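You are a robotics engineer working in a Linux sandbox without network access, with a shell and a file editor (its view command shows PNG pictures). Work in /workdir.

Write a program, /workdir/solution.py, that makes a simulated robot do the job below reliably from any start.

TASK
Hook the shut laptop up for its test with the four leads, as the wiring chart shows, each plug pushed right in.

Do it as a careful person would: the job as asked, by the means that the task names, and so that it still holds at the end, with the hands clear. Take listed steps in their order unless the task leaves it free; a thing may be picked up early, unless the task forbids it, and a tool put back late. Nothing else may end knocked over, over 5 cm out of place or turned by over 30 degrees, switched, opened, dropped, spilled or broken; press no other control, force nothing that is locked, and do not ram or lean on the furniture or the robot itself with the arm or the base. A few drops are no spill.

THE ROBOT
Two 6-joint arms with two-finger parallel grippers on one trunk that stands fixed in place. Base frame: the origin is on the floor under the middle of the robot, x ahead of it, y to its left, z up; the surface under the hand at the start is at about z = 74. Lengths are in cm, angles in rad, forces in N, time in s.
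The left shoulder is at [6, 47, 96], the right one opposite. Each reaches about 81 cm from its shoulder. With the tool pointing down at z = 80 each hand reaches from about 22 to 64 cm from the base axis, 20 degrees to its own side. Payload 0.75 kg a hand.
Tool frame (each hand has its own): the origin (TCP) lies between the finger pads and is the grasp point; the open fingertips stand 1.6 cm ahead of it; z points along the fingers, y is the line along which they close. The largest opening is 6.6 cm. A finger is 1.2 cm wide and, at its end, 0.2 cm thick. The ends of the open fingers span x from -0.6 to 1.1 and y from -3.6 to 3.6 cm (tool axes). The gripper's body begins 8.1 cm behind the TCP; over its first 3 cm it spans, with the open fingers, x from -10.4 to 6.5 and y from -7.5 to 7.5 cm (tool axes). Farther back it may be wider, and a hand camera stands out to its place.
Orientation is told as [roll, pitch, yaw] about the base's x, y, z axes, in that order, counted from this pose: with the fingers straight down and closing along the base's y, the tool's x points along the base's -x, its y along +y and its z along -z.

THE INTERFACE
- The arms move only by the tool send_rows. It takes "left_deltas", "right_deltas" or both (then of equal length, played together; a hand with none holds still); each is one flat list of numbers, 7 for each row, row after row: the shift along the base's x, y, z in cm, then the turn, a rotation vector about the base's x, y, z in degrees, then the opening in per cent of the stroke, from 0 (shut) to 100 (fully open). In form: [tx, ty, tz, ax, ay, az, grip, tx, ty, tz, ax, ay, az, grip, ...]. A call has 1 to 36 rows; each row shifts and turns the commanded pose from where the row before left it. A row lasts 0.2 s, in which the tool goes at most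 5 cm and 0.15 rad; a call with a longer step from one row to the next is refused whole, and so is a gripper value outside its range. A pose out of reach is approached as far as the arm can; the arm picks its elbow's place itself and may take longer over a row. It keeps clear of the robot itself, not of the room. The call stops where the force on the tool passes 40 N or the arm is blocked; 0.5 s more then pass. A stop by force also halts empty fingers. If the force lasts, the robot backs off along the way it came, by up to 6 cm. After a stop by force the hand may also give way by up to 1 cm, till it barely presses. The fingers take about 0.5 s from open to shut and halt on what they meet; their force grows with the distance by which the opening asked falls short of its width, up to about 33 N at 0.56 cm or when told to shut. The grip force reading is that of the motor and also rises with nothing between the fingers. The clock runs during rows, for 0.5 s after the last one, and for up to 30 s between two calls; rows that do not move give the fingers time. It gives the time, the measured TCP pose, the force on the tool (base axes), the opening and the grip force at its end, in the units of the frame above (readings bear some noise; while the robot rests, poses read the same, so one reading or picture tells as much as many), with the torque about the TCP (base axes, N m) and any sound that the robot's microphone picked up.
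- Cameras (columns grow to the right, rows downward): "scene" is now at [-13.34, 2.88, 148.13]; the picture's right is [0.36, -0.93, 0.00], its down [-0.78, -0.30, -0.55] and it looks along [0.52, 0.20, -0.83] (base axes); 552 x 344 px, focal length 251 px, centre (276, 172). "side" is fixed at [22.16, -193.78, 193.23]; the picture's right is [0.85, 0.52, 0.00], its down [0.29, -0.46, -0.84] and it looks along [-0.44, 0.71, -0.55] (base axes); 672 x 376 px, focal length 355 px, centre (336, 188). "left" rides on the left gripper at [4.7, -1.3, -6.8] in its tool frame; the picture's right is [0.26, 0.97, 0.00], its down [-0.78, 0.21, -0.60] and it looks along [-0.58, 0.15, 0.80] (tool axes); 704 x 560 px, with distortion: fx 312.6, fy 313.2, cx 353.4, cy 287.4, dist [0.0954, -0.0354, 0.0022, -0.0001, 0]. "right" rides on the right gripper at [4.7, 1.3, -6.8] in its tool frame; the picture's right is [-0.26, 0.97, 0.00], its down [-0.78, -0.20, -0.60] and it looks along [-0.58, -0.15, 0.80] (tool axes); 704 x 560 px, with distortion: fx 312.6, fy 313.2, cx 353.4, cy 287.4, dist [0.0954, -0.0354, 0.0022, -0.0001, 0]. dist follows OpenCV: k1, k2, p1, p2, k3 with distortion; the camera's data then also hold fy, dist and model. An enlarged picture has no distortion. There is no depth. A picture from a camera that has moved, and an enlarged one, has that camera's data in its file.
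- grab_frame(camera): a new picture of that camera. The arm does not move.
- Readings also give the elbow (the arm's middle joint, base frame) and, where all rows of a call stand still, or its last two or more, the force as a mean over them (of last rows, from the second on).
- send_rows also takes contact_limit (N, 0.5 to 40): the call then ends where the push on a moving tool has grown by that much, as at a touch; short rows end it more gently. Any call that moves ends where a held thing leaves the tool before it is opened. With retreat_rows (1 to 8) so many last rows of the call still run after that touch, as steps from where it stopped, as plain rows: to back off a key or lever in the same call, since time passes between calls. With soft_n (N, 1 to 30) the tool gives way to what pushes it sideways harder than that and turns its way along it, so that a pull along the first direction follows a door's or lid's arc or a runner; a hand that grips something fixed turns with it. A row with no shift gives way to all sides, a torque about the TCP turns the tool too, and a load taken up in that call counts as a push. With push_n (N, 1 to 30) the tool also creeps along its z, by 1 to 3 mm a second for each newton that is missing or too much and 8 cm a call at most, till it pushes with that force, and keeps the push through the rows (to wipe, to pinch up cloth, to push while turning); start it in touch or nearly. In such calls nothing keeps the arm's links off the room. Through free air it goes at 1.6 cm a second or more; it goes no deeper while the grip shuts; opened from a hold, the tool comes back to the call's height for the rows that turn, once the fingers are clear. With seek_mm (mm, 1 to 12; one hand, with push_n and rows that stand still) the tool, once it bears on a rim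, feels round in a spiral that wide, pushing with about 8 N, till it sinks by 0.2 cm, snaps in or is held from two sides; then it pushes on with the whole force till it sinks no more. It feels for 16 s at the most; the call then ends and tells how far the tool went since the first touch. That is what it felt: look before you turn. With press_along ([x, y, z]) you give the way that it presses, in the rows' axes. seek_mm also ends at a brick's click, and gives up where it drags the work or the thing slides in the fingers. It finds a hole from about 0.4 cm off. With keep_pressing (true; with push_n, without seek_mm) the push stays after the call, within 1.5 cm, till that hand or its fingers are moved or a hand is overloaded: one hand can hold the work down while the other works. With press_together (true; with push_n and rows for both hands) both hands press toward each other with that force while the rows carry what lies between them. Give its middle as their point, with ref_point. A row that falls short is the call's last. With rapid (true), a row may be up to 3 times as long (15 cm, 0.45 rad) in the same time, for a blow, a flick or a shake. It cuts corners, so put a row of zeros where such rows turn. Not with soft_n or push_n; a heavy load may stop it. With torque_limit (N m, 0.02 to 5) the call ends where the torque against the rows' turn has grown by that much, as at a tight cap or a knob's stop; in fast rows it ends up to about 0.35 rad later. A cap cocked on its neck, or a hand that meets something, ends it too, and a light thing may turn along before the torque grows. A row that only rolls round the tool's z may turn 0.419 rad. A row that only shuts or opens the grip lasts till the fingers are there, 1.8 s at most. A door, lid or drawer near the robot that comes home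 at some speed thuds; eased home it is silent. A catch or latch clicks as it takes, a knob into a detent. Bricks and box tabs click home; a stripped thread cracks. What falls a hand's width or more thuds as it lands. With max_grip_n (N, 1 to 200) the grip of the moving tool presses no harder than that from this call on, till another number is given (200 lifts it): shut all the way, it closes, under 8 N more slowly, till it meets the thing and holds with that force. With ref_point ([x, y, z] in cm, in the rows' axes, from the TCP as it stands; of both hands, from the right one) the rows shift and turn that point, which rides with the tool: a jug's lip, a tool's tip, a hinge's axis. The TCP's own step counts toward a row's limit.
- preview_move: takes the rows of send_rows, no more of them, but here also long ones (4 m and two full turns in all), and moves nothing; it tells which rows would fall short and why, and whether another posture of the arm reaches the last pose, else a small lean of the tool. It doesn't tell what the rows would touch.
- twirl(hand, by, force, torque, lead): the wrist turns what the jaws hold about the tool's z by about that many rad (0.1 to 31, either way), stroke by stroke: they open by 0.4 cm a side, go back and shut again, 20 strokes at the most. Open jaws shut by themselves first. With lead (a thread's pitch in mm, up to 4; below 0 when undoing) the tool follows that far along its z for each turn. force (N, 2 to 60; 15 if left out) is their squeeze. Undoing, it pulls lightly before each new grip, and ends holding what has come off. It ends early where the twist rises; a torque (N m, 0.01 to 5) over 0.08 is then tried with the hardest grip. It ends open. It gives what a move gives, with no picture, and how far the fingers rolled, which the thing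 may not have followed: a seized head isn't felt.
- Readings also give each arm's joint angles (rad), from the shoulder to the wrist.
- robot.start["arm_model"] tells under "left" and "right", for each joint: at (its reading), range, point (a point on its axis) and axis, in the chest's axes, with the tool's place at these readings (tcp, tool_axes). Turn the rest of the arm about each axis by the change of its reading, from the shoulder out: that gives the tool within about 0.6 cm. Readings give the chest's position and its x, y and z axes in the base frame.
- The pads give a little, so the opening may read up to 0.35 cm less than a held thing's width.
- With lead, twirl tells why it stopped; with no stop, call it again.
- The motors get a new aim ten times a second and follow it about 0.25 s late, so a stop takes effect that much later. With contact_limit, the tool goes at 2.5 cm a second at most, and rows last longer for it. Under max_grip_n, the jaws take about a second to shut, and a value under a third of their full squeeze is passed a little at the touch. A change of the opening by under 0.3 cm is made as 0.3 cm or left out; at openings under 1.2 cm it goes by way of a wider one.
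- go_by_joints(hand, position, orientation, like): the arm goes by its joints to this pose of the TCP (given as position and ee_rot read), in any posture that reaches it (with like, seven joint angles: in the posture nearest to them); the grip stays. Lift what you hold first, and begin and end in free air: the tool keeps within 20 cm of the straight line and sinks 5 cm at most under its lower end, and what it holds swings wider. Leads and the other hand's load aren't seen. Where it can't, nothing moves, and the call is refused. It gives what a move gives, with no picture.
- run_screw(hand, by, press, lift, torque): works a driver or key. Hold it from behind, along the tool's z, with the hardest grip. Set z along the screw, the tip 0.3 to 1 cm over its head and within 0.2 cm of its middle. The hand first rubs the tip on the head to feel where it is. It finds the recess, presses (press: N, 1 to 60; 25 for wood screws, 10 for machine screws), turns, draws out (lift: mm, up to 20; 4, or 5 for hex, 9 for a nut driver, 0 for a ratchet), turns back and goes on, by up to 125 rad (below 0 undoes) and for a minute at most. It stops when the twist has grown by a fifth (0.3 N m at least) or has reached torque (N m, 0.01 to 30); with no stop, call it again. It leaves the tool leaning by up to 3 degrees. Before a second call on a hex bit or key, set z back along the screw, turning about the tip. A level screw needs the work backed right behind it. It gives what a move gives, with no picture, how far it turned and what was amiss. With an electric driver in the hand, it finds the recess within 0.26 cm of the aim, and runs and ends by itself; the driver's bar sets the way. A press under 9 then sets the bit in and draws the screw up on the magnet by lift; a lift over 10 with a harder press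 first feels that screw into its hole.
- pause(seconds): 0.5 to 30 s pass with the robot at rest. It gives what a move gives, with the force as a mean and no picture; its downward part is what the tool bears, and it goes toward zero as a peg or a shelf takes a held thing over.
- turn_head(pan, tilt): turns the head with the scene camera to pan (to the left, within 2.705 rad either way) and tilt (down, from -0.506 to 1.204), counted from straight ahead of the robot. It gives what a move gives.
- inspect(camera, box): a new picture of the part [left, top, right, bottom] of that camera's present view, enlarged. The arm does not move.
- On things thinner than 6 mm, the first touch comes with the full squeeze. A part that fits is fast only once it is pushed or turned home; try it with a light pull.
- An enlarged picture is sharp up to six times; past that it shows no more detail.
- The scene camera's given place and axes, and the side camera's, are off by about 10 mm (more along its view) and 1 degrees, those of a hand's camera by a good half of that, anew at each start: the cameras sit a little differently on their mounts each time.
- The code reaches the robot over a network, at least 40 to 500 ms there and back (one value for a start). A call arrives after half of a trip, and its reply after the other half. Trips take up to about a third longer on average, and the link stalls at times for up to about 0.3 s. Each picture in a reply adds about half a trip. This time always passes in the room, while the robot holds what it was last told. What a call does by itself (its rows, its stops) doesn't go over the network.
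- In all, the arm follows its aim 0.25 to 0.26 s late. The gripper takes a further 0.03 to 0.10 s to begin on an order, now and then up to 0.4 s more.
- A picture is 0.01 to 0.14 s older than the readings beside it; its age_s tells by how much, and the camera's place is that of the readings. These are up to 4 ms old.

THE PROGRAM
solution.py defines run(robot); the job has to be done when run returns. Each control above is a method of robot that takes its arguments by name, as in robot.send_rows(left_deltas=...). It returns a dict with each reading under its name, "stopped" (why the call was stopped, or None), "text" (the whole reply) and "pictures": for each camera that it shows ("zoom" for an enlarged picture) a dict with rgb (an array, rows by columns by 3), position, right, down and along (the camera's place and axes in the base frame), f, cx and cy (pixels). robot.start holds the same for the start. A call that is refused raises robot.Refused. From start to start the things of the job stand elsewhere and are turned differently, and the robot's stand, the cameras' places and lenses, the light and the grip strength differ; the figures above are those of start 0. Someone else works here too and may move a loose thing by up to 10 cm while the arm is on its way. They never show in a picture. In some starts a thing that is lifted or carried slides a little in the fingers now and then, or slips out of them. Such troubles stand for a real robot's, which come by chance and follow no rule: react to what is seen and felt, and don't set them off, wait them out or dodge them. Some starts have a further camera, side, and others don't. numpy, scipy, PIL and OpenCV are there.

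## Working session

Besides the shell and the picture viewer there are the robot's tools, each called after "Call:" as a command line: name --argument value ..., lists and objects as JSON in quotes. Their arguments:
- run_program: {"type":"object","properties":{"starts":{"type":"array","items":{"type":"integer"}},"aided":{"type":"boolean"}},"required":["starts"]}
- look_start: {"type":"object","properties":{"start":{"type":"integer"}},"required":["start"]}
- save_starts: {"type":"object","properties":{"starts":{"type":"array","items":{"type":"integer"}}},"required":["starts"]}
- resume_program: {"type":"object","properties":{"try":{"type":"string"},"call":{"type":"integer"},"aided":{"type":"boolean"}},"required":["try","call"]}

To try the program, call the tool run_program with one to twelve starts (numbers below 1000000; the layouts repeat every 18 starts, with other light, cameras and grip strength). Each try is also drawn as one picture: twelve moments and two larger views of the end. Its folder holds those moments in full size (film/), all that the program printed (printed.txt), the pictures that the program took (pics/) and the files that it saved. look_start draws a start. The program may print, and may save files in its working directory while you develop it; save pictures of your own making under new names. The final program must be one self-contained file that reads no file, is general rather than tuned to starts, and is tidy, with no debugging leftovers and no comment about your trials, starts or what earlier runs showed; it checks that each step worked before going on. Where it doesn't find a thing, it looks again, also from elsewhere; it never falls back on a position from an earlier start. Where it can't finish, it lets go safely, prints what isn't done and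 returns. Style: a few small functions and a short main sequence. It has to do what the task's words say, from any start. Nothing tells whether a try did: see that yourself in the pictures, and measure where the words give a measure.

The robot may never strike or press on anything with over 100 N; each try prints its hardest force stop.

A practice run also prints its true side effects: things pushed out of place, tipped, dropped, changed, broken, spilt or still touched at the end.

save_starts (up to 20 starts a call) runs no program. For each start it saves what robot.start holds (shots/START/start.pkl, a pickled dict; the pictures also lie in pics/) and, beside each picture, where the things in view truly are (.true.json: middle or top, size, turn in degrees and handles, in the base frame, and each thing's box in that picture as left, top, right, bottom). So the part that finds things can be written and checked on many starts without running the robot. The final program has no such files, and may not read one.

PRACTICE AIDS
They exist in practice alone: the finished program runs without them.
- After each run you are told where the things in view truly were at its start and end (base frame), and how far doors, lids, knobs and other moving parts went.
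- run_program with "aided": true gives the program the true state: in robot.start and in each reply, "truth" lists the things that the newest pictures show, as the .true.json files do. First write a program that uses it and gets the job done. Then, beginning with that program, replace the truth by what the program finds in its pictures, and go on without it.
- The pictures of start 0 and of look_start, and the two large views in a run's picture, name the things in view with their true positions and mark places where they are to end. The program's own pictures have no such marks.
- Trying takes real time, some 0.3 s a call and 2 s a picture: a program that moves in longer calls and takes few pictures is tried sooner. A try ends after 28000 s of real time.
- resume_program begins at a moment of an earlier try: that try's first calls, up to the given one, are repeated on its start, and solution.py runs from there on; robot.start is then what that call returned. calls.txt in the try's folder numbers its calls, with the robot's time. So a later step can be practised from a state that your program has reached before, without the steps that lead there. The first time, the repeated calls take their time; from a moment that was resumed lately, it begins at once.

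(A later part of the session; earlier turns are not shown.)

View /workdir/v/c19.png

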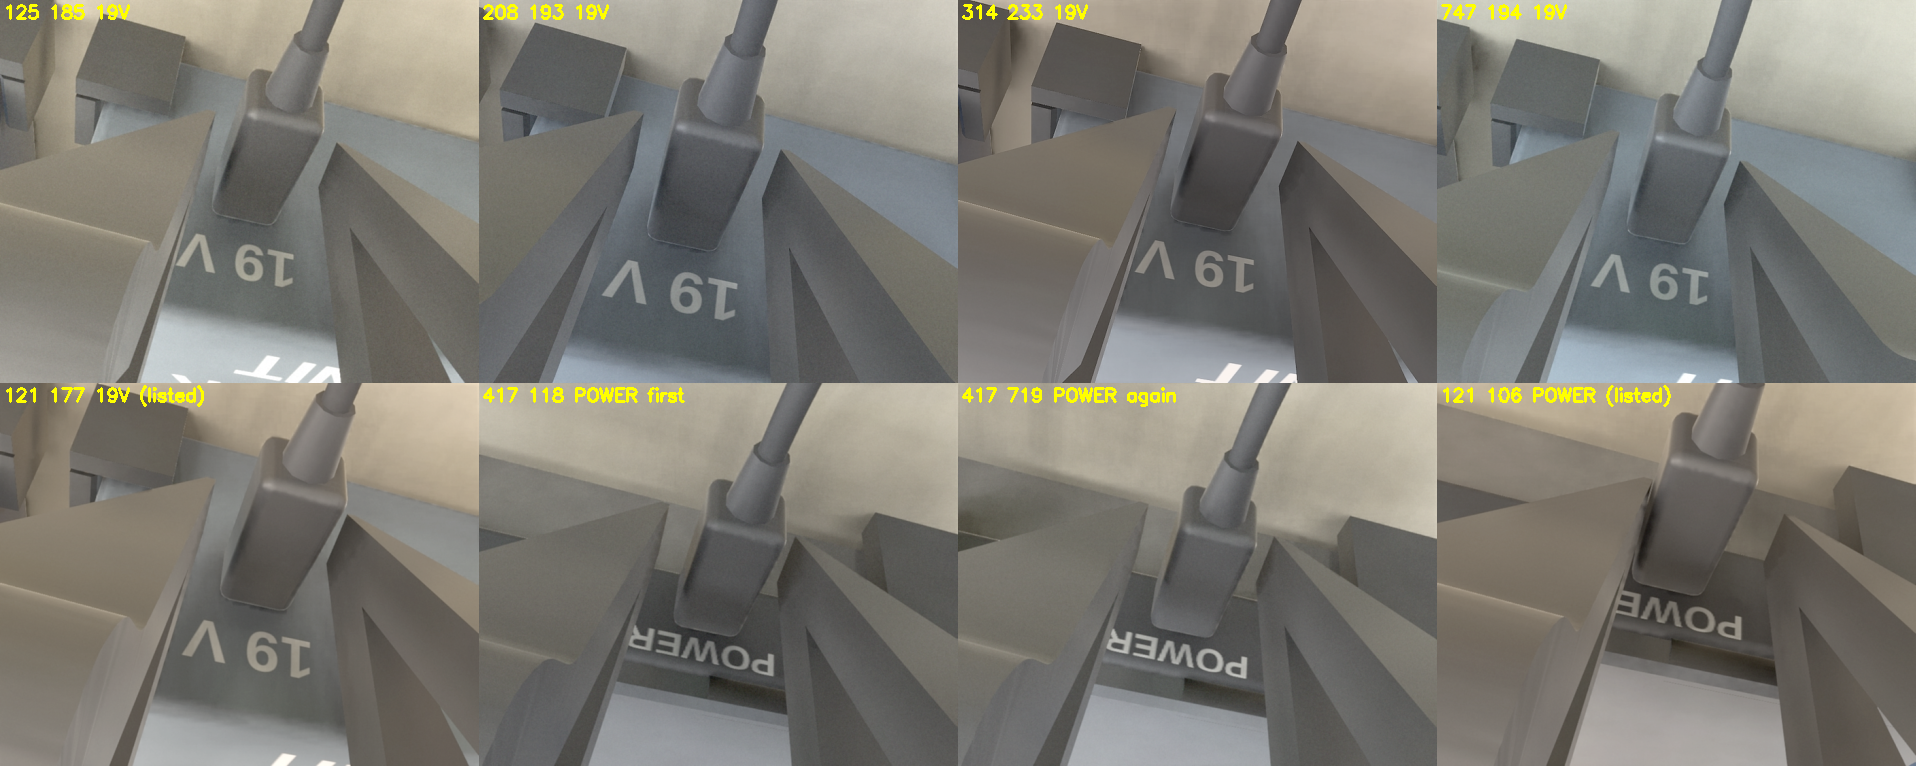

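View /workdir/v/c417.png

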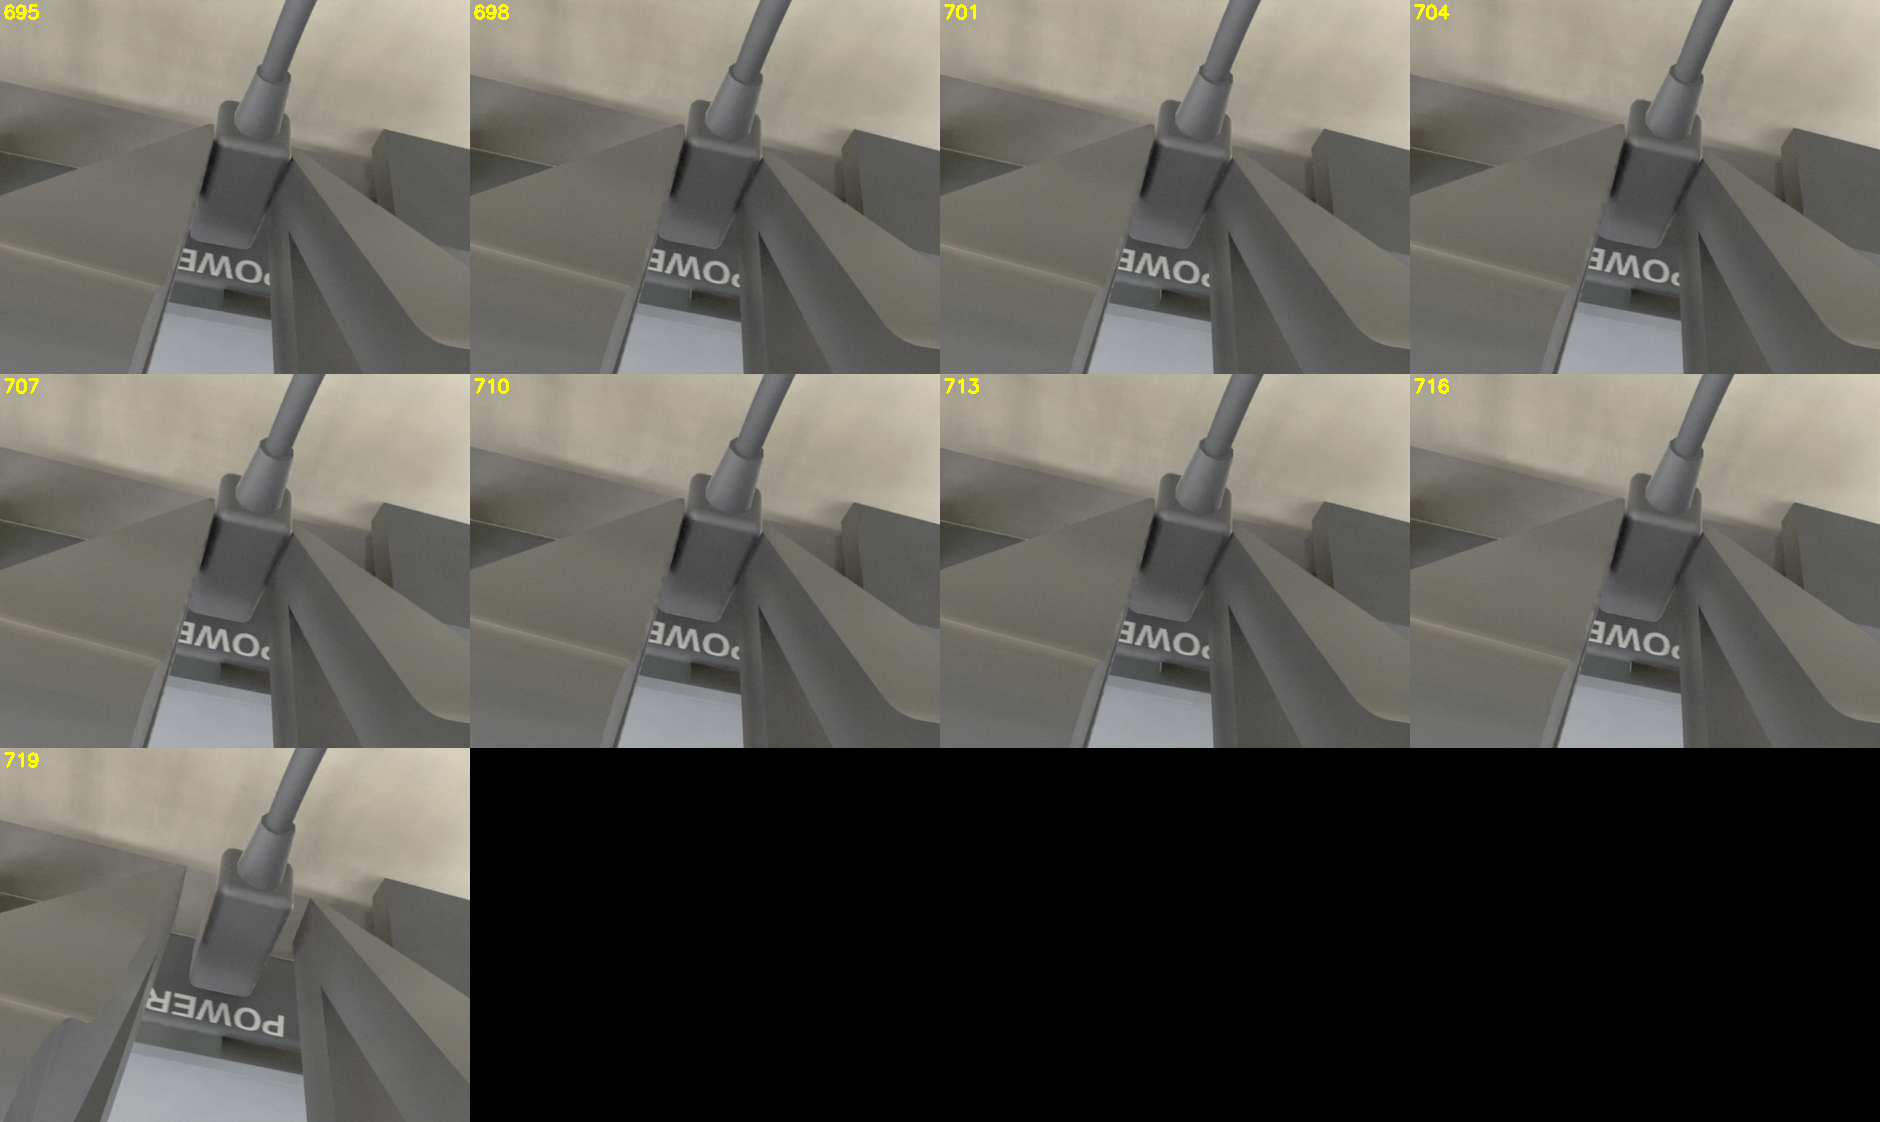

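```bash
cd /workdir && md5sum solution.py runs/034_start747/solution.py && python3 -m py_compile solution.py && sed -n 1,32p solution.py && grep -nEi "open\(|truth|pickle|imwrite|imread|debug|trial|earlier run|start [0-9]" solution.py; echo "grep rc $?"; grep -n "print(" solution.py
```

```text
8419500187522798727368966b85f441  solution.py
8419500187522798727368966b85f441  runs/034_start747/solution.py
"""Hooks the shut laptop up with its four leads.

The head's camera finds the board and the loose plugs by fitting their shapes to its pictures. Each plug is
gripped, brought before its socket and pushed home under the eye of the hand's camera, which also tells the
soft arm where it truly is. A plug that one hand can fetch but not plug in is laid down for the other.
"""
import itertools
from collections import namedtuple

import cv2
import numpy as np
from scipy.spatial import ConvexHull
from scipy.spatial.transform import Rotation

X, Y, Z = np.eye(3)
DEG = np.pi / 180
inv, norm = np.linalg.inv, np.linalg.norm


class Trouble(Exception):
    """A step did not work out."""


def attempt(step, *arguments):
    """Run a step; if it does not work out, tell why and return None."""
    try:
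        return step(*arguments)
    except (Trouble, np.linalg.LinAlgError) as trouble:
        print(trouble)


# ---------------------------------------------------------------- poses (4 x 4, cm)
grep rc 1
29:        print(trouble)
1120:            print(trouble)
1246:    print("Not done: " + ", ".join(missing) if missing else "All eight plugs are home.")
```

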